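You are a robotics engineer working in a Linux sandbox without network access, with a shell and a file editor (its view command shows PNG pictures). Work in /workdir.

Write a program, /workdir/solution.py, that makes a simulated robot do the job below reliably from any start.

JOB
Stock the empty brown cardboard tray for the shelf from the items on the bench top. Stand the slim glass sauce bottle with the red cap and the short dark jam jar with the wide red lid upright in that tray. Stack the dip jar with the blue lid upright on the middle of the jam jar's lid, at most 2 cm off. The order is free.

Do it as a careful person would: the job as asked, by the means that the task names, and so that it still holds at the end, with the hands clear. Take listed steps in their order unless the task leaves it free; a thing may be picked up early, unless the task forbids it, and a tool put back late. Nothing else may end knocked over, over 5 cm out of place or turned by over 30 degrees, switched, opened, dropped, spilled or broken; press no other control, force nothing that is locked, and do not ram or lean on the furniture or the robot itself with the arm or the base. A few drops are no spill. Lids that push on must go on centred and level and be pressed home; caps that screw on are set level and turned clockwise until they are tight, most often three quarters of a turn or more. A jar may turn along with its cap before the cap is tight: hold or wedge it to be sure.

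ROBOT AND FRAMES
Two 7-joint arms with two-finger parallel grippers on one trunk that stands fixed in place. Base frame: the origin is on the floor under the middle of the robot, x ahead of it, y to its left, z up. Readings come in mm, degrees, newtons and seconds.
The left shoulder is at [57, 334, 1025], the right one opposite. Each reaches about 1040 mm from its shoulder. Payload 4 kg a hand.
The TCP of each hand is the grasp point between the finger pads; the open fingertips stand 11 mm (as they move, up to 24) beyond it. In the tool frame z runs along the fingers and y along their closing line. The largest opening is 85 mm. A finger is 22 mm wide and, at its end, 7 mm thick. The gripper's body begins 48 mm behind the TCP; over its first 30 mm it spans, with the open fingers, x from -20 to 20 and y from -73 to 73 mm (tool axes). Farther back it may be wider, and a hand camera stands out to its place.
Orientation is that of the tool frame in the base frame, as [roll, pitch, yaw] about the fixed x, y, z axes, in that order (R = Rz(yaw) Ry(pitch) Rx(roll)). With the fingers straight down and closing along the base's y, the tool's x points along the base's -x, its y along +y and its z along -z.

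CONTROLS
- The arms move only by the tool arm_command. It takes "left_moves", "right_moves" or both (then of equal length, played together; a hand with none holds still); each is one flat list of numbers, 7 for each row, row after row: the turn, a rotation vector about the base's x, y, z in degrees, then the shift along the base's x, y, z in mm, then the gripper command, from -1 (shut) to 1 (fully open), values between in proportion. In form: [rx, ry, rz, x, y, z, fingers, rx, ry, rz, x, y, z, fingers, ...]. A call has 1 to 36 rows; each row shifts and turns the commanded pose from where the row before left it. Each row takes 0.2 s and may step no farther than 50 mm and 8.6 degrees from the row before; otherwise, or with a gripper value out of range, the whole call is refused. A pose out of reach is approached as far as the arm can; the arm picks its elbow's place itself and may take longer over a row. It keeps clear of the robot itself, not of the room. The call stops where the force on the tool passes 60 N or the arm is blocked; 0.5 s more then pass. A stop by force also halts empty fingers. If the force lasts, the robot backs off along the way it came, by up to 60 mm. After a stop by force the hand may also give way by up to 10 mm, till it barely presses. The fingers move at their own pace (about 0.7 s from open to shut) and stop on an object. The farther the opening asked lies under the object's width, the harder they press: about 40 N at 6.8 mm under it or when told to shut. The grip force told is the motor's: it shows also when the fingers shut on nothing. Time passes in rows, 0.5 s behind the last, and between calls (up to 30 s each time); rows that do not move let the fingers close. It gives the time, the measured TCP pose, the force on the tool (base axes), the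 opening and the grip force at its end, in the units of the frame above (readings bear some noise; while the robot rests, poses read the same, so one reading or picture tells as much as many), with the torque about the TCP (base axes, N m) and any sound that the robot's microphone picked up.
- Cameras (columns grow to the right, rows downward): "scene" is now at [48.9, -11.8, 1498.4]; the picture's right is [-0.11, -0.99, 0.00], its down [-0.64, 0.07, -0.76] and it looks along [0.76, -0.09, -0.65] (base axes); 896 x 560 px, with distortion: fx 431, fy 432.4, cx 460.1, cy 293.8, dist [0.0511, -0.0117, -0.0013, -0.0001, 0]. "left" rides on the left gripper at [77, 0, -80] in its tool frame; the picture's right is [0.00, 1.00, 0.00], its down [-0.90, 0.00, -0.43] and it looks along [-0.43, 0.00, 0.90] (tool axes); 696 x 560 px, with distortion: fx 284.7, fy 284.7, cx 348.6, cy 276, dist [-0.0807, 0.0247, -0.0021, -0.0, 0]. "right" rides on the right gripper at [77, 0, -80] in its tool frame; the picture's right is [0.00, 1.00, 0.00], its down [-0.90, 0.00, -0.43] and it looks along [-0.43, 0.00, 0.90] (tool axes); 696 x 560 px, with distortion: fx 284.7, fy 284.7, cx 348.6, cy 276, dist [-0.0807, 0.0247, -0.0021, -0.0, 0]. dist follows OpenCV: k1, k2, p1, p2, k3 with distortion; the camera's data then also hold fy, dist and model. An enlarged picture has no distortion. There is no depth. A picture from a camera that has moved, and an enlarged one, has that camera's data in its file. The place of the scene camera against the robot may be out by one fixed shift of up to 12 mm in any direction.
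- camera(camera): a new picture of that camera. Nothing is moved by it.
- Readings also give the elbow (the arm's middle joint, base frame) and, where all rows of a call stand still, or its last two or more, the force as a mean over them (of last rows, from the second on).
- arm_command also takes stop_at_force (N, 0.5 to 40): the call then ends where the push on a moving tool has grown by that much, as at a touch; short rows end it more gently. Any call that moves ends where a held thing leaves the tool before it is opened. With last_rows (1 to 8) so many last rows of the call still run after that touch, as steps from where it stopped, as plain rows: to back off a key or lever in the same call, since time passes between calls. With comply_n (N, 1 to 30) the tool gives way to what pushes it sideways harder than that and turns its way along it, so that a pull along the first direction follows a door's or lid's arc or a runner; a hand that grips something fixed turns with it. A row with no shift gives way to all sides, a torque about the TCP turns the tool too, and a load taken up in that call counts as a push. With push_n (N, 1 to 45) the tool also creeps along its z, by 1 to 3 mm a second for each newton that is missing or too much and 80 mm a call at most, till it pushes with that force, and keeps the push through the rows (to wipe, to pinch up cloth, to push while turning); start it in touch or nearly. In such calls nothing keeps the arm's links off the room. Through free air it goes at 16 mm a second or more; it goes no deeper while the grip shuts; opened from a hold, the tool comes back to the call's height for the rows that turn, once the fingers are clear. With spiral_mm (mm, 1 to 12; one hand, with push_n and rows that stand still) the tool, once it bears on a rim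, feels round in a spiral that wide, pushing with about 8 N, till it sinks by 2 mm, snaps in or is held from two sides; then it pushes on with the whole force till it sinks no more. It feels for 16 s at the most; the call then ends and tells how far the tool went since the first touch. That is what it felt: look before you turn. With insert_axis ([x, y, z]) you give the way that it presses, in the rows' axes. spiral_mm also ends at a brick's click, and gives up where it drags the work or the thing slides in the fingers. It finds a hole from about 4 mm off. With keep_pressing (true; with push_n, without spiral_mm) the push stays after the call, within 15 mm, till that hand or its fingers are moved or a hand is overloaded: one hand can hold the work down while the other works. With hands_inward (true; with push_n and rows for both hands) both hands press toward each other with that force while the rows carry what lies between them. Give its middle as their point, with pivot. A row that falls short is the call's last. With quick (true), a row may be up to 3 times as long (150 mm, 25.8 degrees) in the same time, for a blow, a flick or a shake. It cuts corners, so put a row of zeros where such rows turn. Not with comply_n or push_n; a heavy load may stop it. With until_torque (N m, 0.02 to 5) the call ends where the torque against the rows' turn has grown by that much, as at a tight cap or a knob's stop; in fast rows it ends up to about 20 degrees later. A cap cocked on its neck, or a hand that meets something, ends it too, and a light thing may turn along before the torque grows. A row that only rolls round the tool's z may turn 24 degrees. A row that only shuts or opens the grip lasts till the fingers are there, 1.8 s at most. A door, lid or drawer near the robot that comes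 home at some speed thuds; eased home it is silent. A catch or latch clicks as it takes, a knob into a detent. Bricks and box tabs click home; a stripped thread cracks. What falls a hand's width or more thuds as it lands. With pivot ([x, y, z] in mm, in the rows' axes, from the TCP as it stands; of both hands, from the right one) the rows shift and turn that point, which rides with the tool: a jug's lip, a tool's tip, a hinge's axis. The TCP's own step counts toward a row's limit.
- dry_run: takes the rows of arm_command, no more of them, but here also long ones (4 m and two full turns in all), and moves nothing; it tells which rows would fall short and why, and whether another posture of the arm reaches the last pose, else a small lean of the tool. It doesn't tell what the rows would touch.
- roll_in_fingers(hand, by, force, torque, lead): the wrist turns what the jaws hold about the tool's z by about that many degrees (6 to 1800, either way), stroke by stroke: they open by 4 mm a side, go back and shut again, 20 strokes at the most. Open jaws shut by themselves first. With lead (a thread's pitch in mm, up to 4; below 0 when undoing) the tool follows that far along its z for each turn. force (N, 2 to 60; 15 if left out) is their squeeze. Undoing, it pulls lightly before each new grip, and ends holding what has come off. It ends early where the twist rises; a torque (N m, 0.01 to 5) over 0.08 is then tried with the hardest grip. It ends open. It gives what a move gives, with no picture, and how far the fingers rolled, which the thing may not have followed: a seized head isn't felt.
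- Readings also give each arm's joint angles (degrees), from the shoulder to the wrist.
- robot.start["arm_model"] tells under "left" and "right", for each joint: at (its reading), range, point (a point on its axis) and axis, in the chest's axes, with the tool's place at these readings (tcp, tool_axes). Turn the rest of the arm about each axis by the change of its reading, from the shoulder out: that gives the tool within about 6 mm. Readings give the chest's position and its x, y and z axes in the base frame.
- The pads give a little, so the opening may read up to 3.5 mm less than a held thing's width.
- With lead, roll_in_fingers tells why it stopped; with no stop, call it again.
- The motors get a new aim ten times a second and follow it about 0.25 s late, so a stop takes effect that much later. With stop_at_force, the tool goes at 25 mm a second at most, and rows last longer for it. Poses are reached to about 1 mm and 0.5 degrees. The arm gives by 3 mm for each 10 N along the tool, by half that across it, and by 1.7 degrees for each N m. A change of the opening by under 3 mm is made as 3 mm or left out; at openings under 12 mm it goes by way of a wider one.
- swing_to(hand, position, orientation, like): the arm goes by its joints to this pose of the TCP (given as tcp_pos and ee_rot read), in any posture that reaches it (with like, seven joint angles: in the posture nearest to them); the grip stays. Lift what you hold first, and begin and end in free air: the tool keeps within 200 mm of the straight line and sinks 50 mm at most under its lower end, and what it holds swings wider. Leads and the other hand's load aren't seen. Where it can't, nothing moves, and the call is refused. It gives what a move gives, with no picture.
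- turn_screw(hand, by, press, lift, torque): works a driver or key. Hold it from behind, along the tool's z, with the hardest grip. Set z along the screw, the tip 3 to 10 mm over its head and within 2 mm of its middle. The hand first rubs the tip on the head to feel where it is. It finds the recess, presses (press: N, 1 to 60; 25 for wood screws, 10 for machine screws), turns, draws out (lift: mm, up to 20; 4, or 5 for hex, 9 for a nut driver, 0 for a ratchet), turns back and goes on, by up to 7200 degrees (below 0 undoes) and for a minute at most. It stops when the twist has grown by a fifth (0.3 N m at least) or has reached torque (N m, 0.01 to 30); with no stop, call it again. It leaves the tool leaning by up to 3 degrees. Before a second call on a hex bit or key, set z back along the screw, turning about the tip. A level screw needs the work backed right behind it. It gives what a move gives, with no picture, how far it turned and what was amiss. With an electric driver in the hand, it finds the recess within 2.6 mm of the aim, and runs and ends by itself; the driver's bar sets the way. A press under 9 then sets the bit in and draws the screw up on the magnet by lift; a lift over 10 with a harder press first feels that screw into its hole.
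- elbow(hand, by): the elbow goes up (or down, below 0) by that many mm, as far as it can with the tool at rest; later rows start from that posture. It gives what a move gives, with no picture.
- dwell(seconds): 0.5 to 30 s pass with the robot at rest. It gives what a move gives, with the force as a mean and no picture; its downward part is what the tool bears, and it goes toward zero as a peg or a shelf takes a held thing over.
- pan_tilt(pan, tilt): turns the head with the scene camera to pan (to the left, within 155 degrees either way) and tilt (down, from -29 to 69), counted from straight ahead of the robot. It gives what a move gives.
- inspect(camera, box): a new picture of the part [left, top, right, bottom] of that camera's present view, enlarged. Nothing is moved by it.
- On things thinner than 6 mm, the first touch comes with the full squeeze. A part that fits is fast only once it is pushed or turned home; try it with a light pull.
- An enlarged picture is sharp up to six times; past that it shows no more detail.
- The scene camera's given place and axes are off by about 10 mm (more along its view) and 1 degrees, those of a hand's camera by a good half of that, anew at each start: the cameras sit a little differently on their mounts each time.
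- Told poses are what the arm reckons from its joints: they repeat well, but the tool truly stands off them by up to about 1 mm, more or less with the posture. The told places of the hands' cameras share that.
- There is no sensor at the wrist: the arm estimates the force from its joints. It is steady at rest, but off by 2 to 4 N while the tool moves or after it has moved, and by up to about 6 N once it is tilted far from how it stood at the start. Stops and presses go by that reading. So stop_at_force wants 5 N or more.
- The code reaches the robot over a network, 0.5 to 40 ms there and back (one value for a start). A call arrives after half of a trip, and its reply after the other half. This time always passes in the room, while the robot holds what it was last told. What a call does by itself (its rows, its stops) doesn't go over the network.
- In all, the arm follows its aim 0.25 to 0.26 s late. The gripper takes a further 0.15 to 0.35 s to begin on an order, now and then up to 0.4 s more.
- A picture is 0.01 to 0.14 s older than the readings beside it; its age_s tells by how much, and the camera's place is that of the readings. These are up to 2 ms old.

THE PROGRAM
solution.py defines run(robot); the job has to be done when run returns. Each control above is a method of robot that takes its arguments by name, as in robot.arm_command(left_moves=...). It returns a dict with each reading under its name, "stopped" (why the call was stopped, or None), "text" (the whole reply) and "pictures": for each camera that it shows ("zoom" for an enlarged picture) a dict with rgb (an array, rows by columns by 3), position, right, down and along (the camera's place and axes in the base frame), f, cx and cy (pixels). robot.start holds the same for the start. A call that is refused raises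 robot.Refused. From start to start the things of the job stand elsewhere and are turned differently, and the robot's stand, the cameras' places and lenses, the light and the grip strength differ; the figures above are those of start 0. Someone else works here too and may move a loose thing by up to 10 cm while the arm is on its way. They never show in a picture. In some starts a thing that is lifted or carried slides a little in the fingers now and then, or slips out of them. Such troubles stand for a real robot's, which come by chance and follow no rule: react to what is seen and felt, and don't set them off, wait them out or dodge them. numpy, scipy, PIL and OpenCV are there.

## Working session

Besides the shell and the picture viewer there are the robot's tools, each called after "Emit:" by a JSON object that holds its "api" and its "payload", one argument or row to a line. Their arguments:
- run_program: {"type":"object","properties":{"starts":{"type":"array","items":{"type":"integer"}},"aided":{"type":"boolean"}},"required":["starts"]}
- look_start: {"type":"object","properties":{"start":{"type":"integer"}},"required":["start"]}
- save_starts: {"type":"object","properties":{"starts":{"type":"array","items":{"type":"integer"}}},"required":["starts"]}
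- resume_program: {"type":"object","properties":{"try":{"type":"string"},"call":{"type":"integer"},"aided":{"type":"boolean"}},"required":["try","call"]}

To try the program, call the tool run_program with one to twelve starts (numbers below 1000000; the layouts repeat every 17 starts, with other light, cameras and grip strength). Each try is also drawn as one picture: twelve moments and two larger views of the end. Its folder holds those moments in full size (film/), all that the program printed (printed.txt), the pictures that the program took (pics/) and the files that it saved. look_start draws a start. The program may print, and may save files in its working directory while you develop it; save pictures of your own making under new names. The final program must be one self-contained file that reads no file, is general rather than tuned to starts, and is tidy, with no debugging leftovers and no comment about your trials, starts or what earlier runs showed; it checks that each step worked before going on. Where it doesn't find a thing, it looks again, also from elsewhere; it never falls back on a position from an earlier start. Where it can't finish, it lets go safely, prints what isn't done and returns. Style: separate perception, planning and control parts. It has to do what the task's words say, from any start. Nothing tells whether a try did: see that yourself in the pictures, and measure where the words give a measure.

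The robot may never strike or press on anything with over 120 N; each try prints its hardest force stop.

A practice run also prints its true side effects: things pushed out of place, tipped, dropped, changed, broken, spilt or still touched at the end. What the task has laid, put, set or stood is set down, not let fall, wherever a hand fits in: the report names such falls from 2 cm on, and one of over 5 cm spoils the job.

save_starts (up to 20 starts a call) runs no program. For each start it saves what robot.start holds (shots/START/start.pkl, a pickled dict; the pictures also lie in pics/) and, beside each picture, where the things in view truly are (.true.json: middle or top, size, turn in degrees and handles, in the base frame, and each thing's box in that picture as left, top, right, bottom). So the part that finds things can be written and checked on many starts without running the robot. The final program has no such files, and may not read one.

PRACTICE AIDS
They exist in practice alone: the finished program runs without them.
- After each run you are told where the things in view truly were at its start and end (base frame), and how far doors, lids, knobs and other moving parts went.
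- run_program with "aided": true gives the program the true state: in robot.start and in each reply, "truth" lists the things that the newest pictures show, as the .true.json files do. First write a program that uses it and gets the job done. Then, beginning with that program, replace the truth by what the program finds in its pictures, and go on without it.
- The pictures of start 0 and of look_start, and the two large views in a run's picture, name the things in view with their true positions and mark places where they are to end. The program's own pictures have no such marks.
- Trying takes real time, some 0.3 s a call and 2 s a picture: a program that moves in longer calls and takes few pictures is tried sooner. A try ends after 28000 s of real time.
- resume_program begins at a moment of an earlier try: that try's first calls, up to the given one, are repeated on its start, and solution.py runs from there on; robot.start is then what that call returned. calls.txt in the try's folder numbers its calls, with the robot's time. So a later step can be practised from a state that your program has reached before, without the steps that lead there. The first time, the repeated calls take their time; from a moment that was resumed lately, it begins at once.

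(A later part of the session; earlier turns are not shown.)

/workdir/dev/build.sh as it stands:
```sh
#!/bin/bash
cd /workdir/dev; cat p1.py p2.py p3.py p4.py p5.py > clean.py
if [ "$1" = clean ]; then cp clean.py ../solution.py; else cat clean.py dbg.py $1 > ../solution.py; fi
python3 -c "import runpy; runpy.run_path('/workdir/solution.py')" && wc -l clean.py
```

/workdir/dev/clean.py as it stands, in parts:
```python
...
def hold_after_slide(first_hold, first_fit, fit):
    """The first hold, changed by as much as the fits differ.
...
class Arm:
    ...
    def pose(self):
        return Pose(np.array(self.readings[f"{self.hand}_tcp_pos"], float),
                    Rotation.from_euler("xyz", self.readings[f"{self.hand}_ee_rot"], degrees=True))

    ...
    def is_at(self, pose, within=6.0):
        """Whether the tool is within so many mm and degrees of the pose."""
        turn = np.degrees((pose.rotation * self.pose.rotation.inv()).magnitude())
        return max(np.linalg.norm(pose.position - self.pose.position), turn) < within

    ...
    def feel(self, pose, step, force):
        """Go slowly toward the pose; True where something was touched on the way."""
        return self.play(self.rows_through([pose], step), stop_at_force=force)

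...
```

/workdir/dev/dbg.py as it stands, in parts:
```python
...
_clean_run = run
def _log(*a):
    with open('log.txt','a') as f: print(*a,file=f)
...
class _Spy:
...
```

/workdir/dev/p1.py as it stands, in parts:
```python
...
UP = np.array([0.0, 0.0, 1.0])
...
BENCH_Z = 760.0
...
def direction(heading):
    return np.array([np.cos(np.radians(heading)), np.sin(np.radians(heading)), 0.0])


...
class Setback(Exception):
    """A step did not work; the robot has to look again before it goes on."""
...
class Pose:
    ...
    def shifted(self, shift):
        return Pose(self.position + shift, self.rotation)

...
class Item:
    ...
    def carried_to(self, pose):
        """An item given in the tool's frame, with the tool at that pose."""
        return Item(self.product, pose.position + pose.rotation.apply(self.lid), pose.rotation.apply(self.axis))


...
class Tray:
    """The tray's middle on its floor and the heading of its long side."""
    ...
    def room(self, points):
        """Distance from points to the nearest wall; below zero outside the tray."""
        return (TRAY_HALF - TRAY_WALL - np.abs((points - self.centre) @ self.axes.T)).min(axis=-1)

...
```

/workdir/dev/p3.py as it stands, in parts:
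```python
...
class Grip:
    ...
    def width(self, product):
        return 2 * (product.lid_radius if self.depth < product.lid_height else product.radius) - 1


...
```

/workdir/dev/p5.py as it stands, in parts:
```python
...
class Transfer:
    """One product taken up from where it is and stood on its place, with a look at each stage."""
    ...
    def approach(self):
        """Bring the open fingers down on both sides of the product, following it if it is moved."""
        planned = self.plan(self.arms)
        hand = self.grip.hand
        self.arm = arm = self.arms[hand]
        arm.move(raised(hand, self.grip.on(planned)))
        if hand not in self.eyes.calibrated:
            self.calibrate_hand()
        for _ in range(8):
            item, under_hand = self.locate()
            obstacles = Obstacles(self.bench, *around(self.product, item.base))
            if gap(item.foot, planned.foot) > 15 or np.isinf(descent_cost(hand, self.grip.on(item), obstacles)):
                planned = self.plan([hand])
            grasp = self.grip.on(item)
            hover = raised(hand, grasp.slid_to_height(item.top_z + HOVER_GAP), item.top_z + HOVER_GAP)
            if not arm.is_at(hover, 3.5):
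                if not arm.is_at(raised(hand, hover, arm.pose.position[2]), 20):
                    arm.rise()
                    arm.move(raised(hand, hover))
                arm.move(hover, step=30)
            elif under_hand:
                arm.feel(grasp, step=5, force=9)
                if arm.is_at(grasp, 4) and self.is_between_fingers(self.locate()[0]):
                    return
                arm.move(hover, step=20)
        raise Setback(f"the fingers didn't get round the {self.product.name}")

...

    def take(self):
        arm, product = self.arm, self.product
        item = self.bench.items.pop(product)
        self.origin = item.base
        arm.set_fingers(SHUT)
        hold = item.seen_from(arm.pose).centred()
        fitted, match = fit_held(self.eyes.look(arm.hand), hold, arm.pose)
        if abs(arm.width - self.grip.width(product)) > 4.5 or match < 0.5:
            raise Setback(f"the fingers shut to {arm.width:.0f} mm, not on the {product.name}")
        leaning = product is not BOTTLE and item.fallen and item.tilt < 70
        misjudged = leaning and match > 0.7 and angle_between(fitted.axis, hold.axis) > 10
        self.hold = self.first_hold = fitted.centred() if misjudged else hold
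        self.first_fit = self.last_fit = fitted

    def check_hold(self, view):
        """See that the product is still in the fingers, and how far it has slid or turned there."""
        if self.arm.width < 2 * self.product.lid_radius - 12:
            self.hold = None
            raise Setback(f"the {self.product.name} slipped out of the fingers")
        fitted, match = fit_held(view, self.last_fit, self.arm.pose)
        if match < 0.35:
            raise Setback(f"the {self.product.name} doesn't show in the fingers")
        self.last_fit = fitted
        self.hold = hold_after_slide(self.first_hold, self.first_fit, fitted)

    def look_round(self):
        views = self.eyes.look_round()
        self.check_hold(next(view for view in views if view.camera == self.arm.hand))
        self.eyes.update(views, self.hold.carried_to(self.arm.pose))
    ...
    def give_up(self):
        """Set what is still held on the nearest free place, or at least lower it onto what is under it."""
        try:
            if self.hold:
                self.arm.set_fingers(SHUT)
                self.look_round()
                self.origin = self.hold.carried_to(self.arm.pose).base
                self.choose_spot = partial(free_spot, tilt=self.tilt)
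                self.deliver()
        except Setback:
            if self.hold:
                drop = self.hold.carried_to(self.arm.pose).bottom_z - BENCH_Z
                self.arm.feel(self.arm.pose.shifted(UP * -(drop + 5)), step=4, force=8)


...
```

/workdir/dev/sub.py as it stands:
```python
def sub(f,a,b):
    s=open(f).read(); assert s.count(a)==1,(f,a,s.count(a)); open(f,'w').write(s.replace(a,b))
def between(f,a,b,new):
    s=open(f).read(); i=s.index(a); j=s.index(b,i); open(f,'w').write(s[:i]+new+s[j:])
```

```bash
cd /workdir/dev && cat dbg.py x_fault.py; ls /workdir /workdir/tries 2>/dev/null | head -50
```

```text
# ======== development hooks
import pickle as _pk, traceback as _tb, time as _time
_clean_run = run
def _log(*a):
    with open('log.txt','a') as f: print(*a,file=f)
_TN={'red chilli sauce bottle':'B','small jam jar':'J','mint dip jar':'D','delivery tray':'T'}
class _Spy:
    def __init__(s,robot): s._r=robot; s.T={}; s.t=0; s.note(robot.start)
    def note(s,r):
        for t in r.get('truth',[]):
            if t['name'] in _TN: s.T[_TN[t['name']]]=t
    def tr(s): return ' '.join(f"{k}{[int(v) for v in t.get('centre',t.get('top'))]}{'/'+str(t['tilt']) if t.get('tilt') else ''}" for k,t in sorted(s.T.items()))
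    def __getattr__(s,n):
        a=getattr(s._r,n)
        if n in('start','Refused'): return a
        def call(**k):
            r=a(**k); s.note(r); s.t=r.get('time',s.t)
            if n in('arm_command','swing_to'):
                h=k.get('hand') or ('left' if 'left_moves' in k else 'right')
                who=[f.name for f in _tb.extract_stack() if (f.filename==__file__ or "solution" in f.filename) and f.name not in ("call","play","try_move","move")][-2:]
                ex=[l[:110] for l in r['text'].split('\n') if not l.startswith(('time','left_','right_','chest','head','left joints','right joints','stopped in'))]
                _log(f"{s.t:6.1f} {'.'.join(who):28s} {h[0]} {np.round(r[h+'_tcp_pos']).astype(int).tolist()} w{r[h+'_gripper_width']} g{r[h+'_grip_force']:.0f} F{r[h+'_ft_force'][2]}",('STOP '+r['stopped'][:100]) if r['stopped'] else '',ex or '',s.tr())
            return r
        return call
def _fmt(it): return f"{it.product.name[:3]}{np.round(it.lid,1).tolist()}" + (f"/{it.tilt:.0f}@{heading_of(it.axis):.0f}" if it.tilt>.5 else '')
_up=Eyes.update
def _update(s,views,held=None,suspects=()):
    t=_time.time(); seen=_up(s,views,held,suspects); tr=s.bench.tray
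    _log('       see',' '.join(_fmt(s.bench.items[p])+''.join(f"{g.view.camera[0]}{int(g.match*9.9)}" for g in seen.get(p,[])) for p in PRODUCTS if p in s.bench.items),tr and (np.round(tr.centre[:2]).tolist(),round(float(tr.heading))),f'{_time.time()-t:.1f}s')
    return seen
Eyes.update=_update
_ch=Transfer.check_hold
def _check(s,v):
    _ch(s,v); it=s.hold.carried_to(s.arm.pose)
    raw=np.degrees(Rotation.align_vectors(s.last_fit.axis,s.first_fit.axis)[0].as_rotvec()[1])
    _log('       hold',s.product.name,'slid',np.round(s.arm.pose.rotation.apply(s.hold.lid-s.first_hold.lid),1).tolist(),f'turn {raw:.1f} foot',np.round(it.foot,1).tolist())
Transfer.check_hold=_check
_ca=Eyes.calibrate
def _cal(s,views,product=None):
    ok=_ca(s,views,product); _log('       cal',ok,{k[0]:np.round(v,1).tolist() for k,v in s.mounts.items()}); return ok
Eyes.calibrate=_cal
_si=Setback.__init__
def _sinit(s,*a): _log('SETBACK',*a); Exception.__init__(s,*a)
Setback.__init__=_sinit
def run(robot):
    _clean_run(_Spy(robot))

_pl=Transfer.plan
def _plan(s,hands):
    it=_pl(s,hands); g=s.grip; _log('       plan',_fmt(it),s.choose_spot.__name__,s.tilt,g.hand,g.depth,g.lean,round(g.turn),round(g.aside),g.above); return it
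Transfer.plan=_plan

# fault injection: let go of one product at a chosen point of its carry
import os as _os
class _Fault(_Spy):
    plan=None
    def __getattr__(s,n):
        a=_Spy.__getattr__(s,n)
        if n=='camera':
            def cam(**k):
                r=a(**k); p=r['pictures'][k['camera']]
                if any(t.get('tilt',0)>5 for t in r.get('truth',[]) if t['name'] in _TN) and not (_CUR[0] and _CUR[0].hold) and len(_REC)<150:
                    _REC.append(dict(cam=k['camera'],pic={kk:(cv2.imencode('.png',v)[1] if kk=='rgb' else v) for kk,v in p.items()},truth=r.get('truth'),T=dict(s.T),t=s.t,mounts={c:m.copy() for c,m in _JOB[0].eyes.mounts.items()},calibrated=set(_JOB[0].eyes.calibrated),tray=_JOB[0].bench.tray and (_JOB[0].bench.tray.centre,_JOB[0].bench.tray.heading)))
                return r
            return cam
        if n!='arm_command': return a
        def call(**k):
            P=s.plan; key='left_moves' if 'left_moves' in k else 'right_moves'
            T=_CUR[0]
            if T and T.hold and T.product is P['product'] and not P.get('done'):
                rows=np.array(k[key]).reshape(-1,7)
                for i,row in enumerate(rows):
                    P['run']=P.get('run',0)+np.linalg.norm(row[3:6])
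                    if P['run']>P['at']:
                        P['done']=True
                        rows=np.vstack([rows[:i+2],np.tile([0,0,0,0,0,0,-1.],(2,1))])
                        rows[:min(i+1,2),5]=np.minimum(rows[:min(i+1,2),5]+_EXTRA/2,32)
                        rows[max(i-1,0):,6]=min(1,(T.arm.width+10)/42.5-1)
                        _log('FAULT',P['product'].name,P['at'])
                        k2=dict(k); k2[key]=rows.ravel().tolist(); k2.pop('stop_at_force',None)
                        r=dict(a(**k2)); r['stopped']=r['stopped'] or 'the held thing left the tool'
                        return r
            return a(**k)
        return call
_REC=[]; _CUR=[None]; _JOB=[None]
_ti=Transfer.__init__
def _tinit(s,*a):
    _ti(s,*a); _CUR[0]=s
    _Fault.plan=dict(product=None)
    if not s.bench.items[s.product].fallen and _N[0]<_MAXF and _N[1].count(s.product)<2 and _RNG[0].random()<_PROB[s.product]:
        _N[0]+=1; _N[1].append(s.product); _Fault.plan=dict(product=s.product,share=_RNG[0].uniform(*_SHARE),at=None)
_N=[0,[]]; _RNG=[None]
Transfer.__init__=_tinit
_ji=Job.__init__
def _jinit(s,*a): _ji(s,*a); _JOB[0]=s
Job.__init__=_jinit
_pr=plan_route
def plan_route(bench,hand,hold,start,release):
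    r=_pr(bench,hand,hold,start,release); P=_Fault.plan
    if hold.product is P['product'] and P['at'] is None:
        pts=np.array([start.position]+[p.position for p in r]); L=np.linalg.norm(np.diff(pts,axis=0),axis=1).sum()
        P['at']=round(L*P['share'])
    return r
def run(robot):
    seed=int(abs(robot.start['left_tcp_pos'][0]*1000+robot.start['pictures']['scene']['f']*977))
    _RNG[0]=np.random.default_rng(seed); _Fault.plan=dict(product=None)
    try: _clean_run(_Fault(robot))
    finally: _pk.dump(_REC,open('rec.pkl','wb'))
_SHARE=(0.2,1.0); _EXTRA=40; _MAXF=2; _PROB={BOTTLE:0,JAM:1,DIP:0}
/workdir:
dev
pics
runs
shots
solution.py
start0
tt.py
```

```bash
cd /workdir/runs && ls; ls 013* ; d=$(ls -d 013*/*121* 2>/dev/null || ls -d *013*121*); echo $d; ls $d; grep -n -B8 -A25 "doesn't show" $d/log.txt | cut -c1-260 | head -90
```

```text
002_start0
003_start0
004_start0
005_start1
005_start10
005_start11
005_start12
005_start2
005_start3
005_start4
005_start5
005_start6
005_start7
005_start8
005_start9
006_start1004
007_start2006
007_start2007
007_start2008
007_start2009
007_start2010
007_start2011
007_start2012
007_start2013
007_start2014
007_start2015
007_start2016
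007_start2017
008_start2013
009_start1
009_start11
009_start4
009_start7
010_start100
010_start101
010_start102
010_start103
010_start104
010_start105
010_start106
010_start107
011_start108
011_start109
011_start110
011_start111
011_start112
011_start113
011_start114
011_start115
011_start116
011_start117
012_start110
012_start113
012_start2013
013_start120
013_start121
013_start122
013_start123
013_start124
013_start125
013_start126
013_start127
013_start120:
calls.txt
film
film.png
log.txt
pics
printed.txt
rec.pkl
solution.py

013_start121:
calls.txt
film
film.png
log.txt
pics
printed.txt
rec.pkl
solution.py

013_start122:
calls.txt
film
film.png
log.txt
pics
printed.txt
rec.pkl
solution.py

013_start123:
calls.txt
film
film.png
log.txt
pics
printed.txt
rec.pkl
solution.py

013_start124:
calls.txt
film
film.png
log.txt
pics
printed.txt
rec.pkl
solution.py

013_start125:
calls.txt
film
film.png
log.txt
pics
printed.txt
rec.pkl
solution.py

013_start126:
calls.txt
film
film.png
log.txt
pics
printed.txt
rec.pkl
solution.py

013_start127:
calls.txt
film
film.png
log.txt
pics
printed.txt
rec.pkl
solution.py
013_start121
calls.txt
film
film.png
log.txt
pics
printed.txt
rec.pkl
solution.py
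45-       cal True {'s': [3.3, 1.2, 5.9, -0.0, 0.2, 1.0], 'l': [1.2, 1.6, -5.5, -0.3, 0.0, -0.0], 'r': [1.4, 4.6, -7.4, 0.0, -0.0, 0.3]}
46-       see sau[750.3, 67.4, 951.5]s9 jam[704.2, 326.0, 855.0]s9l9 dip[587.4, -270.2, 854.0]r9s9 ([658.0, 114.0], 0) 0.5s
47-  70.2 run.approach                 l [705, 326, 901] w85.0 g0 F-0.3   B[752, 68, 861] D[590, -270, 810] J[705, 325, 809] T[659, 111, 764]
48-       see sau[750.3, 67.4, 951.5]s9 jam[703.9, 326.1, 855.0]s9l9 dip[587.5, -270.4, 854.0]r9s9 ([658.0, 114.0], 0) 0.5s
49-  74.3 approach.feel                l [704, 326, 830] w85.0 g0 F0.4   B[752, 68, 861] D[590, -270, 810] J[705, 325, 809] T[659, 111, 764]
50-       see sau[750.3, 67.4, 951.5]s9 jam[703.4, 326.1, 855.0]l8 dip[587.5, -270.3, 854.0]r9s9 ([658.0, 114.0], 0) 0.5s
51-  76.8 take.set_fingers             l [704, 326, 831] w68.2 g24 F0.5   B[752, 68, 861] D[590, -270, 810] J[705, 325, 809] T[659, 111, 764]
52-  77.8 run.deliver                  l [704, 326, 857] w61.6 g3 F-0.2   B[752, 68, 861] D[590, -270, 810] J[722, 322, 815]/22 T[659, 111, 764]
53:SETBACK the jam jar doesn't show in the fingers
54-  79.3 give_up.set_fingers          l [705, 326, 858] w57.3 g23 F2.0   B[752, 68, 861] D[590, -270, 810] J[722, 323, 814]/19 T[659, 111, 764]
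55-       hold jam jar slid [14.1, -0.2, -54.2] turn 36.3 foot [774.6, 324.9, 752.0]
56-       see sau[750.3, 67.4, 951.5]s9 dip[587.5, -270.2, 854.0]r9s9 ([658.0, 114.0], 0) 0.4s
57-SETBACK no clear way for the jam jar
58-  82.0 give_up.feel                 l [705, 326, 882] w56.2 g22 F-3.4   B[752, 68, 861] D[590, -270, 810] J[723, 324, 837]/18 T[659, 111, 764]
59-  83.3 withdraw.set_fingers         l [705, 326, 881] w85.0 g0 F-0.7   B[752, 68, 861] D[590, -270, 810] J[695, 324, 809] T[659, 111, 764]
60-FAULT jam jar 97
61-  85.0 rest.rise                    l [704, 326, 998] w85.0 g0 F-1.4   B[752, 68, 861] D[590, -270, 810] J[695, 324, 809] T[659, 111, 764]
62-  87.2 withdraw.rest                l [510, 420, 1091] w85.0 g0 F-0.8   B[752, 68, 861] D[590, -270, 810] J[695, 324, 809] T[659, 111, 764]
63-       see sau[750.3, 67.4, 951.5]r4l9s9 jam[695.2, 324.4, 855.0]s9l9 dip[587.5, -270.3, 854.0]r9s9 ([658.0, 112.0], 0) 0.5s
64-       cal True {'s': [3.8, 1.2, 5.5, -0.0, 0.2, 1.0], 'l': [1.3, 1.5, -5.4, -0.3, 0.0, -0.0], 'r': [1.4, 4.7, -7.6, 0.0, -0.0, 0.3]}
65-       plan jam[695.2, 324.4, 855.0] goal_spot 0.0 left 31.0 30 -1 0
66-  90.2 run.approach                 l [696, 324, 1040] w85.0 g0 F-0.3   B[752, 68, 861] D[590, -270, 810] J[695, 324, 809] T[659, 111, 764]
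67-       see sau[750.3, 67.4, 951.5]r4s9 jam[694.2, 325.0, 855.0]s9l9 dip[587.5, -270.2, 854.0]r9s9 ([658.0, 113.0], 0) 0.5s
68-  92.6 run.approach                 l [693, 326, 901] w85.0 g0 F-0.7   B[752, 68, 861] D[590, -270, 810] J[695, 324, 809] T[659, 111, 764]
69-       see sau[750.3, 67.4, 951.5]s9 jam[693.9, 325.5, 855.0]s9l9 dip[587.5, -270.4, 854.0]r9s9 ([658.0, 114.0], 0) 0.5s
70-  96.7 approach.feel                l [694, 325, 830] w85.0 g0 F0.9   B[752, 68, 861] D[590, -270, 810] J[695, 324, 809] T[659, 111, 764]
71-       see sau[750.3, 67.4, 951.5]s9 jam[693.5, 325.2, 855.0]l8 dip[587.6, -270.2, 854.0]r9s9 ([658.0, 114.0], 0) 0.5s
72-  98.8 take.set_fingers             l [694, 325, 830] w70.6 g24 F0.5   B[752, 68, 861] D[590, -270, 810] J[695, 324, 809] T[659, 111, 764]
73-  99.9 run.deliver                  l [693, 325, 856] w70.6 g24 F-2.8   B[752, 68, 861] D[590, -270, 810] J[694, 324, 835] T[659, 111, 764]
74-       hold jam jar slid [0.4, -0.0, 0.6] turn 2.7 foot [693.1, 325.1, 786.7]
75-       see sau[750.3, 67.4, 951.5]s9 dip[587.5, -270.3, 854.0]r9s9 ([658.0, 114.0], 0) 0.4s
76-FAULT jam jar 147
77- 102.8 run.deliver                  l [649, 193, 931] w81.1 g0 F-1.0   B[752, 68, 861] D[590, -270, 810] J[631, 344, 795]/90 T[659, 111, 764]
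78-SETBACK the left arm stopped short: the held thing left the tool
```

```bash
cd /workdir/dev && python3 - <<'E'
from sub import *
sub('p5.py','''        self.hold = hold_after_slide(self.first_hold, self.first_fit, fitted)

''','''        self.hold = hold_after_slide(self.first_hold, self.first_fit, fitted)
        if not self.grips_firmly():
            raise Setback(f"the {self.product.name} is slipping out of the fingers")

''')
sub('p5.py','''        if abs(arm.width - self.grip.width(product)) > 4.5 or match < 0.5:
''','''        if not self.grips_firmly() or match < 0.5:
''')
sub('p5.py','''    def take(self):
''','''    def grips_firmly(self):
        return abs(self.arm.width - self.grip.width(self.product)) < 4.5

    def take(self):
''')
sub('p5.py','''                drop = self.hold.carried_to(self.arm.pose).bottom_z - BENCH_Z
                self.arm.feel(self.arm.pose.shifted(UP * -(drop + 5)), step=4, force=8)
''','''                drop = max(self.hold.carried_to(self.arm.pose).bottom_z - BENCH_Z + 5, 0.0)
                self.arm.feel(self.arm.pose.shifted(UP * -drop), step=4, force=8)
''')
sub('p5.py','''        for _ in range(8):
            item, under_hand''','''        for _ in range(10):
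            item, under_hand''')
sub('p5.py','''if not arm.is_at(hover, 3.5):''','''if not arm.is_at(hover, 7.0 if item.fallen else 3.5):''')
E
awk 'length>120' p?.py; ./build.sh x_fault.py; grep -h "take.set_fingers" ../runs/01[0-3]*/log.txt | awk '{for(i=1;i<=NF;i++) if($i ~ /^w[0-9]/) print $i}' | sort | uniq -c | awk '{printf "%s:%s ",$2,$1}'; echo; grep -h "run.deliver" ../runs/0{07,10,11,12,13}*/log.txt | awk '{for(i=1;i<=NF;i++) if($i ~ /^w[0-9]/) print int(substr($i,2))}' | sort -n | uniq -c | awk '{printf "%s:%s ",$2,$1}'
```

```text
1397 clean.py
w28.1:1 w28.3:3 w28.4:9 w28.5:5 w28.7:3 w28.8:4 w28.9:5 w44.9:1 w45.1:1 w45.2:2 w46.4:1 w62.0:1 w62.1:1 w62.3:1 w62.4:1 w62.5:1 w62.6:1 w62.8:1 w62.9:3 w63.2:1 w63.4:1 w63.5:2 w63.6:4 w63.7:3 w68.2:1 w68.3:2 w68.4:6 w68.5:4 w68.6:4 w68.7:2 w68.9:1 w69.1:1 w69.2:2 w69.3:1 w69.4:2 w69.5:1 w69.6:1 w70.0:1 w70.3:2 w70.4:6 w70.5:2 w70.6:1 w70.7:2 w71.6:1 
12:1 17:1 28:61 37:1 38:11 45:4 46:4 54:1 61:5 62:26 63:23 68:29 69:14 70:18 71:2 72:1 73:4 78:2 79:11 80:3 81:4 
```

Emit:
{"api": "run_program", "payload": {
  "starts": [122,125,128,129,130,131,132,133],
  "aided": true
}}

```text
start 122: the program ran to its end; ended at 156 s after 166 calls; force stops 0; side effects: none; picture: runs/014_start122/film.png
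truly, at the start (base frame, mm): red chilli sauce bottle middle [644.0, -180.0, 857.0], turned -133.0 degrees; delivery tray top [617.0, 86.0, 764.0], turned -81.0 degrees; small jam jar middle [682.0, 328.0, 809.0], turned 75.0 degrees; mint dip jar middle [659.0, -284.0, 810.0], turned -96.0 degrees; small jam lid middle [682.0, 328.0, 855.0], turned 75.0 degrees; red chilli sauce cap middle [644.0, -180.0, 948.0], turned -133.0 degrees; mint dip lid middle [659.0, -284.0, 854.0], turned -96.0 degrees; cardboard delivery tray middle [617.0, 86.0, 782.0], turned -81.0 degrees
truly, at the end (base frame, mm): red chilli sauce bottle middle [678.0, 3.0, 861.0], turned -120.0 degrees; delivery tray top [617.0, 86.0, 764.0], turned -81.0 degrees; small jam jar middle [585.0, 121.0, 813.0], turned -81.0 degrees; mint dip jar middle [584.0, 123.0, 915.0], turned -60.0 degrees; small jam lid middle [585.0, 121.0, 859.0], turned -81.0 degrees; mint dip lid middle [584.0, 123.0, 960.0], turned -60.0 degrees; microfibre cloth middle [829.0, -399.0, 773.0], its own corners [[839.0, -330.0, 763.0], [908.0, -426.0, 774.0], [835.0, -513.0, 778.0], [715.0, -352.0, 763.0]], 56% lying open
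truly, parts that move: relish carton front flap turns from 0 (shut) to 150 (open) degrees: -0 at the start, -0 to -0 on the way, -0 at the end; clear key slides from 0 (shut) to 3 (open) mm: -0 at the start, -0 to -0 on the way, -0 at the end; print key slides from 0 (shut) to 3 (open) mm: -0 at the start, -0 to -0 on the way, -0 at the end; power switch slides from 0 (shut) to 10 (open) mm: 10 at the start, 10 to 10 on the way, 10 at the end; top drawer slides from 0 (shut) to 645 (open) mm: 0 at the start, 0 to 0 on the way, 0 at the end; second drawer slides from 0 (shut) to 645 (open) mm: 0 at the start, 0 to 0 on the way, 0 at the end; left stock cupboard door turns from 0 (shut) to 108 (open) degrees: 0 at the start, 0 to 0 on the way, 0 at the end; spray bottle trigger turns from 0 (shut) to 20 (open) degrees: -0 at the start, -0 to -0 on the way, -0 at the end
Looking again: the left arm stopped short: stopped in row 5 (left hand): the held thing left the tool; the commanded pose is now the measured one.
Done: the bottle and the jam jar stand in the tray, and the dip jar stands on the jam jar, 1 mm off its middle.

start 125: the program ran to its end; ended at 160 s after 163 calls; force stops 0; side effects: none; picture: runs/014_start125/film.png
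truly, at the start (base frame, mm): red chilli sauce bottle middle [585.0, -401.0, 857.0], turned 88.0 degrees; delivery tray top [604.0, -31.0, 764.0], turned 1.0 degrees; small jam jar middle [661.0, 156.0, 809.0], turned 148.0 degrees; mint dip jar middle [532.0, -283.0, 810.0], turned 9.0 degrees; small jam lid middle [661.0, 156.0, 855.0], turned 148.0 degrees; red chilli sauce cap middle [585.0, -401.0, 948.0], turned 88.0 degrees; mint dip lid middle [532.0, -283.0, 854.0], turned 9.0 degrees; cardboard delivery tray middle [604.0, -31.0, 782.0], turned 1.0 degrees
truly, at the end (base frame, mm): red chilli sauce bottle middle [693.0, -70.0, 861.0], turned 117.0 degrees; delivery tray top [599.0, -29.0, 764.0], turned 1.0 degrees; small jam jar middle [582.0, 2.0, 813.0], turned -77.0 degrees; mint dip jar middle [583.0, 5.0, 915.0], turned 40.0 degrees; small jam lid middle [582.0, 2.0, 859.0], turned -77.0 degrees; red chilli sauce cap middle [693.0, -70.0, 952.0], turned 117.0 degrees; mint dip lid middle [583.0, 5.0, 960.0], turned 40.0 degrees
truly, parts that move: relish carton front flap turns from 0 (shut) to 150 (open) degrees: -0 at the start, -0 to -0 on the way, -0 at the end; left stock cupboard door turns from 0 (shut) to 108 (open) degrees: 0 at the start, 0 to 0 on the way, 0 at the end; power switch slides from 0 (shut) to 10 (open) mm: 10 at the start, 10 to 10 on the way, 10 at the end; clear key slides from 0 (shut) to 3 (open) mm: -0 at the start, -0 to -0 on the way, -0 at the end; print key slides from 0 (shut) to 3 (open) mm: -0 at the start, -0 to -0 on the way, -0 at the end; top drawer slides from 0 (shut) to 645 (open) mm: 0 at the start, 0 to 0 on the way, 0 at the end; right stock cupboard door turns from 0 (shut) to 108 (open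) degrees: 0 at the start, 0 to 0 on the way, 0 at the end
Looking again: the left arm stopped short: the held thing left the tool.
Done: the bottle and the jam jar stand in the tray, and the dip jar stands on the jam jar, 1 mm off its middle.

start 128: the program ran to its end; ended at 159 s after 159 calls; force stops 0; side effects: jam s was dropped, not set down; small jam jar was let fall 9 cm into its place; picture: runs/014_start128/film.png
truly, at the start (base frame, mm): red chilli sauce bottle middle [578.0, -374.0, 857.0], turned -71.0 degrees; delivery tray top [700.0, 0.0, 764.0], turned -90.0 degrees; small jam jar middle [738.0, 212.0, 809.0], turned 97.0 degrees; mint dip jar middle [611.0, -457.0, 810.0], turned 179.0 degrees; small jam lid middle [738.0, 212.0, 855.0], turned 97.0 degrees; red chilli sauce cap middle [578.0, -374.0, 948.0], turned -71.0 degrees; mint dip lid middle [611.0, -457.0, 854.0], turned 179.0 degrees
truly, at the end (base frame, mm): red chilli sauce bottle middle [745.0, -83.0, 861.0], turned -46.0 degrees; delivery tray top [700.0, 0.0, 764.0], turned -90.0 degrees; small jam jar middle [671.0, 43.0, 813.0], turned 105.0 degrees; mint dip jar middle [670.0, 44.0, 915.0], turned -137.0 degrees; small jam lid middle [671.0, 43.0, 859.0], turned 105.0 degrees; mint dip lid middle [670.0, 44.0, 960.0], turned -137.0 degrees; red chilli sauce cap middle [745.0, -83.0, 952.0], turned -46.0 degrees
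truly, parts that move: relish carton front flap turns from 0 (shut) to 150 (open) degrees: -0 at the start, -0 to -0 on the way, -0 at the end; clear key slides from 0 (shut) to 3 (open) mm: -0 at the start, -0 to -0 on the way, -0 at the end; power switch slides from 0 (shut) to 10 (open) mm: 10 at the start, 10 to 10 on the way, 10 at the end; print key slides from 0 (shut) to 3 (open) mm: -0 at the start, -0 to -0 on the way, -0 at the end; left stock cupboard door turns from 0 (shut) to 108 (open) degrees: 0 at the start, 0 to 0 on the way, 0 at the end; check scale tare button slides from 0 (shut) to 2 (open) mm: -0 at the start, -0 to -0 on the way, -0 at the end; right stock cupboard door turns from 0 (shut) to 108 (open) degrees: 0 at the start, 0 to 0 on the way, 0 at the end
Looking again: the left arm stopped short: the held thing left the tool.
Done: the bottle and the jam jar stand in the tray, and the dip jar stands on the jam jar, 2 mm off its middle.

start 129: the program ran to its end; ended at 181 s after 183 calls; force stops 0; side effects: jam s was dropped, not set down; small jam jar was let fall 9 cm into its place; picture: runs/014_start129/film.png
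truly, at the start (base frame, mm): red chilli sauce bottle middle [664.0, -401.0, 857.0], turned -157.0 degrees; delivery tray top [750.0, 50.0, 764.0], turned -90.0 degrees; small jam jar middle [766.0, 267.0, 809.0], turned 114.0 degrees; mint dip jar middle [749.0, -327.0, 810.0], turned -8.0 degrees; small jam lid middle [766.0, 267.0, 855.0], turned 114.0 degrees; red chilli sauce cap middle [664.0, -401.0, 948.0], turned -157.0 degrees
truly, at the end (base frame, mm): red chilli sauce bottle middle [803.0, -36.0, 861.0], turned -128.0 degrees; delivery tray top [750.0, 50.0, 764.0], turned -90.0 degrees; small jam jar middle [722.0, 91.0, 813.0], turned 98.0 degrees; mint dip jar middle [722.0, 91.0, 915.0], turned 24.0 degrees; small jam lid middle [722.0, 91.0, 859.0], turned 98.0 degrees; mint dip lid middle [722.0, 91.0, 960.0], turned 24.0 degrees
truly, parts that move: relish carton front flap turns from 0 (shut) to 150 (open) degrees: -0 at the start, -0 to -0 on the way, -0 at the end; clear key slides from 0 (shut) to 3 (open) mm: -0 at the start, -0 to -0 on the way, -0 at the end; power switch slides from 0 (shut) to 10 (open) mm: 10 at the start, 10 to 10 on the way, 10 at the end; print key slides from 0 (shut) to 3 (open) mm: -0 at the start, -0 to -0 on the way, -0 at the end; left stock cupboard door turns from 0 (shut) to 108 (open) degrees: 0 at the start, 0 to 0 on the way, 0 at the end; spray bottle trigger turns from 0 (shut) to 20 (open) degrees: -0 at the start, -0 to -0 on the way, -0 at the end; right stock cupboard door turns from 0 (shut) to 108 (open) degrees: 0 at the start, 0 to 0 on the way, 0 at the end
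Looking again: the left arm stopped short: the held thing left the tool.
Looking again: the left arm stopped short: the held thing left the tool.
Done: the bottle and the jam jar stand in the tray, and the dip jar stands on the jam jar, 1 mm off its middle.

start 130: the program ran to its end; ended at 166 s after 160 calls; force stops 0; side effects: none; picture: runs/014_start130/film.png
truly, at the start (base frame, mm): red chilli sauce bottle middle [839.0, -276.0, 857.0], turned 146.0 degrees; delivery tray top [613.0, 40.0, 764.0], turned 93.0 degrees; small jam jar middle [713.0, 253.0, 809.0], turned 11.0 degrees; mint dip jar middle [648.0, -350.0, 810.0], turned 14.0 degrees; small jam lid middle [713.0, 253.0, 855.0], turned 11.0 degrees; mint dip lid middle [648.0, -350.0, 854.0], turned 14.0 degrees
truly, at the end (base frame, mm): red chilli sauce bottle middle [666.0, -47.0, 861.0], turned 167.0 degrees; delivery tray top [610.0, 39.0, 764.0], turned 94.0 degrees; small jam jar middle [582.0, 80.0, 813.0], turned -8.0 degrees; mint dip jar middle [583.0, 79.0, 915.0], turned 54.0 degrees; small jam lid middle [582.0, 80.0, 859.0], turned -8.0 degrees; mint dip lid middle [583.0, 79.0, 960.0], turned 54.0 degrees; red chilli sauce cap middle [666.0, -47.0, 952.0], turned 167.0 degrees
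truly, parts that move: relish carton front flap turns from 0 (shut) to 150 (open) degrees: -0 at the start, -0 to -0 on the way, -0 at the end; spray bottle trigger turns from 0 (shut) to 20 (open) degrees: -0 at the start, -0 to -0 on the way, -0 at the end; relish carton back flap turns from 0 (shut) to 150 (open) degrees: -0 at the start, -0 to -0 on the way, -0 at the end; relish carton right flap turns from 0 (shut) to 150 (open) degrees: -0 at the start, -0 to -0 on the way, -0 at the end; clear key slides from 0 (shut) to 3 (open) mm: -0 at the start, -0 to -0 on the way, -0 at the end; print key slides from 0 (shut) to 3 (open) mm: -0 at the start, -0 to -0 on the way, -0 at the end; power switch slides from 0 (shut) to 10 (open) mm: 10 at the start, 10 to 10 on the way, 10 at the end; check scale tare button slides from 0 (shut) to 2 (open) mm: -0 at the start, -0 to -0 on the way, -0 at the end
Looking again: the left arm stopped short: the held thing left the tool.
Done: the bottle and the jam jar stand in the tray, and the dip jar stands on the jam jar, 1 mm off its middle.

start 131: the program ran to its end; ended at 166 s after 159 calls; force stops 0; side effects: jam s was dropped, not set down; small jam jar was let fall 10 cm into its place; picture: runs/014_start131/film.png
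truly, at the start (base frame, mm): red chilli sauce bottle middle [666.0, -315.0, 857.0], turned 79.0 degrees; delivery tray top [588.0, 39.0, 764.0], turned 96.0 degrees; small jam jar middle [565.0, 269.0, 809.0], turned 66.0 degrees; mint dip jar middle [599.0, -407.0, 810.0], turned 18.0 degrees; small jam lid middle [565.0, 269.0, 855.0], turned 66.0 degrees; cardboard delivery tray middle [588.0, 39.0, 782.0], turned 96.0 degrees
truly, at the end (base frame, mm): red chilli sauce bottle middle [640.0, -43.0, 861.0], turned 105.0 degrees; delivery tray top [582.0, 37.0, 764.0], turned 97.0 degrees; small jam jar middle [575.0, 90.0, 813.0], turned 111.0 degrees; mint dip jar middle [575.0, 89.0, 915.0], turned 65.0 degrees; small jam lid middle [575.0, 90.0, 859.0], turned 111.0 degrees; mint dip lid middle [575.0, 89.0, 960.0], turned 65.0 degrees; red chilli sauce cap middle [640.0, -43.0, 952.0], turned 105.0 degrees
truly, parts that move: spray bottle trigger turns from 0 (shut) to 20 (open) degrees: -0 at the start, -0 to -0 on the way, -0 at the end; relish carton front flap turns from 0 (shut) to 150 (open) degrees: -0 at the start, -0 to -0 on the way, -0 at the end; left stock cupboard door turns from 0 (shut) to 108 (open) degrees: 0 at the start, 0 to 0 on the way, 0 at the end; right stock cupboard door turns from 0 (shut) to 108 (open) degrees: 0 at the start, 0 to 0 on the way, 0 at the end
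Looking again: the left arm stopped short: the held thing left the tool.
Done: the bottle and the jam jar stand in the tray, and the dip jar stands on the jam jar, 1 mm off its middle.

start 132: the program ran to its end; ended at 170 s after 183 calls; force stops 0; side effects: none; picture: runs/014_start132/film.png
truly, at the start (base frame, mm): red chilli sauce bottle middle [722.0, -327.0, 857.0], turned 37.0 degrees; delivery tray top [642.0, 21.0, 764.0], turned -89.0 degrees; small jam jar middle [615.0, 276.0, 809.0], turned -82.0 degrees; mint dip jar middle [599.0, -462.0, 810.0], turned 95.0 degrees; small jam lid middle [615.0, 276.0, 855.0], turned -82.0 degrees; mint dip lid middle [599.0, -462.0, 854.0], turned 95.0 degrees; cardboard delivery tray middle [642.0, 21.0, 782.0], turned -89.0 degrees
truly, at the end (base frame, mm): red chilli sauce bottle middle [689.0, -68.0, 861.0], turned 59.0 degrees; delivery tray top [642.0, 19.0, 764.0], turned -89.0 degrees; small jam jar middle [609.0, 59.0, 813.0], turned -104.0 degrees; mint dip jar middle [608.0, 59.0, 915.0], turned 143.0 degrees; small jam lid middle [609.0, 59.0, 859.0], turned -104.0 degrees; mint dip lid middle [608.0, 59.0, 960.0], turned 143.0 degrees; red chilli sauce cap middle [689.0, -68.0, 952.0], turned 59.0 degrees
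truly, parts that move: relish carton front flap turns from 0 (shut) to 150 (open) degrees: -0 at the start, -0 to -0 on the way, -0 at the end; spray bottle trigger turns from 0 (shut) to 20 (open) degrees: -0 at the start, -0 to -0 on the way, -0 at the end; relish carton right flap turns from 0 (shut) to 150 (open) degrees: -0 at the start, -0 to -0 on the way, -0 at the end; power switch slides from 0 (shut) to 10 (open) mm: 10 at the start, 10 to 10 on the way, 10 at the end; clear key slides from 0 (shut) to 3 (open) mm: -0 at the start, -0 to -0 on the way, -0 at the end; left stock cupboard door turns from 0 (shut) to 108 (open) degrees: 0 at the start, 0 to 0 on the way, 0 at the end; right stock cupboard door turns from 0 (shut) to 108 (open) degrees: 0 at the start, 0 to 0 on the way, 0 at the end
Looking again: the left arm stopped short: the held thing left the tool.
Looking again: the left arm stopped short: the held thing left the tool.
Done: the bottle and the jam jar stand in the tray, and the dip jar stands on the jam jar, 1 mm off its middle.

start 133: the program ran to its end; ended at 119 s after 114 calls; force stops 0; side effects: jam s tipped; jam s was dropped, not set down; picture: runs/014_start133/film.png
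truly, at the start (base frame, mm): red chilli sauce bottle middle [652.0, -211.0, 857.0], turned -134.0 degrees; delivery tray top [639.0, 84.0, 764.0], turned 80.0 degrees; small jam jar middle [728.0, 419.0, 809.0], turned -128.0 degrees; mint dip jar middle [633.0, -359.0, 810.0], turned -85.0 degrees; small jam lid middle [728.0, 419.0, 855.0], turned -128.0 degrees; cardboard delivery tray middle [639.0, 84.0, 782.0], turned 80.0 degrees; mint dip lid middle [633.0, -359.0, 854.0], turned -85.0 degrees
truly, at the end (base frame, mm): red chilli sauce bottle middle [670.0, -18.0, 861.0], turned -118.0 degrees; delivery tray top [639.0, 84.0, 764.0], turned 80.0 degrees; small jam jar middle [-57.0, 709.0, 35.0], turned -18.0 degrees; mint dip jar middle [633.0, -359.0, 810.0], turned -85.0 degrees; small jam lid middle [-42.0, 753.0, 36.0], turned -18.0 degrees; mint dip lid middle [633.0, -359.0, 854.0], turned -85.0 degrees
truly, parts that move: clear key slides from 0 (shut) to 3 (open) mm: -0 at the start, -0 to -0 on the way, -0 at the end; power switch slides from 0 (shut) to 10 (open) mm: 10 at the start, 10 to 10 on the way, 10 at the end; print key slides from 0 (shut) to 3 (open) mm: -0 at the start, -0 to -0 on the way, -0 at the end; left stock cupboard door turns from 0 (shut) to 108 (open) degrees: 0 at the start, 0 to 0 on the way, 0 at the end; spray bottle trigger turns from 0 (shut) to 20 (open) degrees: -0 at the start, -0 to -0 on the way, -0 at the end
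Looking again: the left arm stopped short: the held thing left the tool.
Not done: the jam jar is not upright in the tray; the dip jar is not stacked on the jam jar in the tray.
```

```bash
cd /workdir/dev && cat > x_move.py <<'E'

# test: make the belief stale, as if the thing had been moved after the survey / during the approach
_ti=Transfer.__init__
_R=[None]
def _tinit(s,*a):
    _ti(s,*a)
    r=_R[0]; d=direction(r.uniform(0,360))*r.uniform(30,100)
    it=s.bench.items[s.product]
    if not it.fallen and _CNT.get(s.product,0)<1:
        _CNT[s.product]=1
        s.bench.items[s.product]=replace(it,lid=it.lid+d); _log('STALE',s.product.name,d.round())
_CNT={}
Transfer.__init__=_tinit
_tk=Transfer.take
def _take(s):
    _tk(s); r=_R[0]; d=direction(r.uniform(0,360))*r.uniform(20,60); b=s.bench
    _log('STALE tray',d.round())
    for p,it in list(b.items.items()):
        if b.tray.room(it.foot)>0: b.items[p]=replace(it,lid=it.lid+d)
    b.tray=Tray(b.tray.centre+d,b.tray.heading+r.uniform(-15,15))
Transfer.take=_take
def run(robot):
    _R[0]=np.random.default_rng(int(abs(robot.start['left_tcp_pos'][0]*1000+robot.start['pictures']['scene']['f']*977)))
    _clean_run(_Spy(robot))
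E
./build.sh x_move.py
```

```text
1397 clean.py
```

Emit:
{"api": "run_program", "payload": {
  "starts": [134,135,136,137,147],
  "aided": true
}}

```text
start 134: the program ran to its end; ended at 123 s after 138 calls; force stops 0; side effects: none; picture: runs/015_start134/film.png
truly, at the start (base frame, mm): red chilli sauce bottle middle [680.0, -491.0, 857.0], turned -145.0 degrees; delivery tray top [686.0, 31.0, 764.0], turned -92.0 degrees; small jam jar middle [729.0, 343.0, 809.0], turned -165.0 degrees; mint dip jar middle [582.0, -418.0, 810.0], turned 118.0 degrees; small jam lid middle [729.0, 343.0, 855.0], turned -165.0 degrees; mint dip lid middle [582.0, -418.0, 854.0], turned 118.0 degrees; red chilli sauce cap middle [680.0, -491.0, 948.0], turned -145.0 degrees
truly, at the end (base frame, mm): red chilli sauce bottle middle [731.0, -60.0, 861.0], turned -109.0 degrees; delivery tray top [686.0, 31.0, 764.0], turned -92.0 degrees; small jam jar middle [672.0, 76.0, 813.0], turned 172.0 degrees; mint dip jar middle [671.0, 73.0, 915.0], turned 164.0 degrees; small jam lid middle [672.0, 76.0, 859.0], turned 172.0 degrees; mint dip lid middle [671.0, 73.0, 960.0], turned 164.0 degrees; red chilli sauce cap middle [731.0, -60.0, 952.0], turned -109.0 degrees
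truly, parts that move: spray bottle trigger turns from 0 (shut) to 20 (open) degrees: -0 at the start, -0 to -0 on the way, -0 at the end; relish carton front flap turns from 0 (shut) to 150 (open) degrees: -0 at the start, -0 to -0 on the way, -0 at the end; clear key slides from 0 (shut) to 3 (open) mm: -0 at the start, -0 to -0 on the way, -0 at the end; power switch slides from 0 (shut) to 10 (open) mm: 10 at the start, 10 to 10 on the way, 10 at the end; print key slides from 0 (shut) to 3 (open) mm: -0 at the start, -0 to -0 on the way, -0 at the end; top drawer slides from 0 (shut) to 645 (open) mm: 0 at the start, 0 to 0 on the way, 0 at the end; left stock cupboard door turns from 0 (shut) to 108 (open) degrees: 0 at the start, 0 to 0 on the way, 0 at the end; right stock cupboard door turns from 0 (shut) to 108 (open) degrees: 0 at the start, 0 to 0 on the way, 0 at the end
Done: the bottle and the jam jar stand in the tray, and the dip jar stands on the jam jar, 3 mm off its middle.

start 135: the program ran to its end; ended at 123 s after 134 calls; force stops 0; side effects: none; picture: runs/015_start135/film.png
truly, at the start (base frame, mm): red chilli sauce bottle middle [622.0, -189.0, 857.0], turned -55.0 degrees; delivery tray top [650.0, 50.0, 764.0], turned -90.0 degrees; small jam jar middle [570.0, 287.0, 809.0], turned -32.0 degrees; mint dip jar middle [564.0, -301.0, 810.0], turned -44.0 degrees; small jam lid middle [570.0, 287.0, 855.0], turned -32.0 degrees; red chilli sauce cap middle [622.0, -189.0, 948.0], turned -55.0 degrees; mint dip lid middle [564.0, -301.0, 854.0], turned -44.0 degrees; cardboard delivery tray middle [650.0, 50.0, 782.0], turned -90.0 degrees
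truly, at the end (base frame, mm): red chilli sauce bottle middle [696.0, -37.0, 861.0], turned -44.0 degrees; delivery tray top [650.0, 50.0, 764.0], turned -90.0 degrees; small jam jar middle [632.0, 102.0, 813.0], turned -47.0 degrees; mint dip jar middle [634.0, 101.0, 915.0], turned -11.0 degrees; small jam lid middle [632.0, 102.0, 859.0], turned -47.0 degrees; mint dip lid middle [634.0, 101.0, 960.0], turned -11.0 degrees; red chilli sauce cap middle [696.0, -37.0, 952.0], turned -44.0 degrees
truly, parts that move: relish carton front flap turns from 0 (shut) to 150 (open) degrees: -0 at the start, -0 to -0 on the way, -0 at the end; left stock cupboard door turns from 0 (shut) to 108 (open) degrees: 0 at the start, 0 to 0 on the way, 0 at the end; right stock cupboard door turns from 0 (shut) to 108 (open) degrees: 0 at the start, 0 to 0 on the way, 0 at the end
Done: the bottle and the jam jar stand in the tray, and the dip jar stands on the jam jar, 1 mm off its middle.

start 136: the program ran to its end; ended at 122 s after 130 calls; force stops 0; side effects: none; picture: runs/015_start136/film.png
truly, at the start (base frame, mm): red chilli sauce bottle middle [553.0, -138.0, 857.0], turned 137.0 degrees; delivery tray top [602.0, 68.0, 764.0], turned -85.0 degrees; small jam jar middle [654.0, 337.0, 809.0], turned 147.0 degrees; mint dip jar middle [713.0, -261.0, 810.0], turned 117.0 degrees; small jam lid middle [654.0, 337.0, 855.0], turned 147.0 degrees; red chilli sauce cap middle [553.0, -138.0, 948.0], turned 137.0 degrees; mint dip lid middle [713.0, -261.0, 854.0], turned 117.0 degrees; cardboard delivery tray middle [602.0, 68.0, 782.0], turned -85.0 degrees
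truly, at the end (base frame, mm): red chilli sauce bottle middle [655.0, -14.0, 861.0], turned 144.0 degrees; delivery tray top [602.0, 68.0, 764.0], turned -85.0 degrees; small jam jar middle [577.0, 111.0, 813.0], turned 123.0 degrees; mint dip jar middle [577.0, 110.0, 915.0], turned 151.0 degrees; small jam lid middle [577.0, 111.0, 859.0], turned 123.0 degrees; mint dip lid middle [577.0, 110.0, 960.0], turned 151.0 degrees
truly, parts that move: relish carton front flap turns from 0 (shut) to 150 (open) degrees: -0 at the start, -0 to -0 on the way, -0 at the end; clear key slides from 0 (shut) to 3 (open) mm: -0 at the start, -0 to -0 on the way, -0 at the end; print key slides from 0 (shut) to 3 (open) mm: -0 at the start, -0 to -0 on the way, -0 at the end; power switch slides from 0 (shut) to 10 (open) mm: 10 at the start, 10 to 10 on the way, 10 at the end; left stock cupboard door turns from 0 (shut) to 108 (open) degrees: 0 at the start, 0 to 0 on the way, 0 at the end; spray bottle trigger turns from 0 (shut) to 20 (open) degrees: -0 at the start, -0 to -0 on the way, -0 at the end; relish carton back flap turns from 0 (shut) to 150 (open) degrees: -0 at the start, -0 to -0 on the way, -0 at the end; relish carton right flap turns from 0 (shut) to 150 (open) degrees: -0 at the start, -0 to -0 on the way, -0 at the end
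Done: the bottle and the jam jar stand in the tray, and the dip jar stands on the jam jar, 1 mm off its middle.

start 137: the program ran to its end; ended at 133 s after 130 calls; force stops 0; side effects: none; picture: runs/015_start137/film.png
truly, at the start (base frame, mm): red chilli sauce bottle middle [769.0, -216.0, 857.0], turned -73.0 degrees; delivery tray top [709.0, 64.0, 764.0], turned -89.0 degrees; small jam jar middle [683.0, 387.0, 809.0], turned -162.0 degrees; mint dip jar middle [629.0, -320.0, 810.0], turned 105.0 degrees; small jam lid middle [683.0, 387.0, 855.0], turned -162.0 degrees
truly, at the end (base frame, mm): red chilli sauce bottle middle [753.0, -21.0, 861.0], turned -58.0 degrees; delivery tray top [709.0, 64.0, 764.0], turned -89.0 degrees; small jam jar middle [682.0, 109.0, 813.0], turned 174.0 degrees; mint dip jar middle [682.0, 104.0, 915.0], turned 138.0 degrees; small jam lid middle [682.0, 109.0, 859.0], turned 174.0 degrees; mint dip lid middle [682.0, 104.0, 960.0], turned 138.0 degrees
truly, parts that move: relish carton front flap turns from 0 (shut) to 150 (open) degrees: -0 at the start, -0 to -0 on the way, -0 at the end; relish carton back flap turns from 0 (shut) to 150 (open) degrees: -0 at the start, -0 to -0 on the way, -0 at the end; spray bottle trigger turns from 0 (shut) to 20 (open) degrees: -0 at the start, -0 to -0 on the way, -0 at the end; relish carton right flap turns from 0 (shut) to 150 (open) degrees: -0 at the start, -0 to -0 on the way, -0 at the end; power switch slides from 0 (shut) to 10 (open) mm: 10 at the start, 10 to 10 on the way, 10 at the end; clear key slides from 0 (shut) to 3 (open) mm: -0 at the start, -0 to -0 on the way, -0 at the end; print key slides from 0 (shut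) to 3 (open) mm: -0 at the start, -0 to -0 on the way, -0 at the end; left stock cupboard door turns from 0 (shut) to 108 (open) degrees: 0 at the start, 0 to 0 on the way, 0 at the end
Done: the bottle and the jam jar stand in the tray, and the dip jar stands on the jam jar, 5 mm off its middle.

start 147: the program ran to its end; ended at 126 s after 130 calls; force stops 0; side effects: none; picture: runs/015_start147/film.png
truly, at the start (base frame, mm): red chilli sauce bottle middle [839.0, -276.0, 857.0], turned 146.0 degrees; delivery tray top [613.0, 40.0, 764.0], turned 93.0 degrees; small jam jar middle [713.0, 253.0, 809.0], turned 11.0 degrees; mint dip jar middle [648.0, -350.0, 810.0], turned 14.0 degrees; small jam lid middle [713.0, 253.0, 855.0], turned 11.0 degrees; cardboard delivery tray middle [613.0, 40.0, 782.0], turned 93.0 degrees
truly, at the end (base frame, mm): red chilli sauce bottle middle [660.0, -51.0, 861.0], turned 167.0 degrees; delivery tray top [613.0, 40.0, 764.0], turned 93.0 degrees; small jam jar middle [591.0, 81.0, 813.0], turned -7.0 degrees; mint dip jar middle [592.0, 77.0, 915.0], turned 53.0 degrees; small jam lid middle [591.0, 81.0, 859.0], turned -7.0 degrees; mint dip lid middle [592.0, 77.0, 960.0], turned 53.0 degrees; red chilli sauce cap middle [660.0, -51.0, 952.0], turned 167.0 degrees
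truly, parts that move: spray bottle trigger turns from 0 (shut) to 20 (open) degrees: -0 at the start, -0 to -0 on the way, -0 at the end; relish carton front flap turns from 0 (shut) to 150 (open) degrees: -0 at the start, -0 to -0 on the way, -0 at the end; relish carton back flap turns from 0 (shut) to 150 (open) degrees: -0 at the start, -0 to -0 on the way, -0 at the end; relish carton right flap turns from 0 (shut) to 150 (open) degrees: -0 at the start, -0 to -0 on the way, -0 at the end; clear key slides from 0 (shut) to 3 (open) mm: -0 at the start, -0 to -0 on the way, -0 at the end; power switch slides from 0 (shut) to 10 (open) mm: 10 at the start, 10 to 10 on the way, 10 at the end; print key slides from 0 (shut) to 3 (open) mm: -0 at the start, -0 to -0 on the way, -0 at the end; check scale tare button slides from 0 (shut) to 2 (open) mm: -0 at the start, -0 to -0 on the way, -0 at the end
Done: the bottle and the jam jar stand in the tray, and the dip jar stands on the jam jar, 3 mm off its middle.
```

```bash
cd /workdir/dev && sed -i '$d' x_fault.py && echo "_SHARE=(0.05,1.0); _EXTRA=0; _MAXF=1; _PROB={BOTTLE:.5,JAM:0,DIP:1}" >> x_fault.py && ./build.sh x_fault.py
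```

```text
1397 clean.py
```

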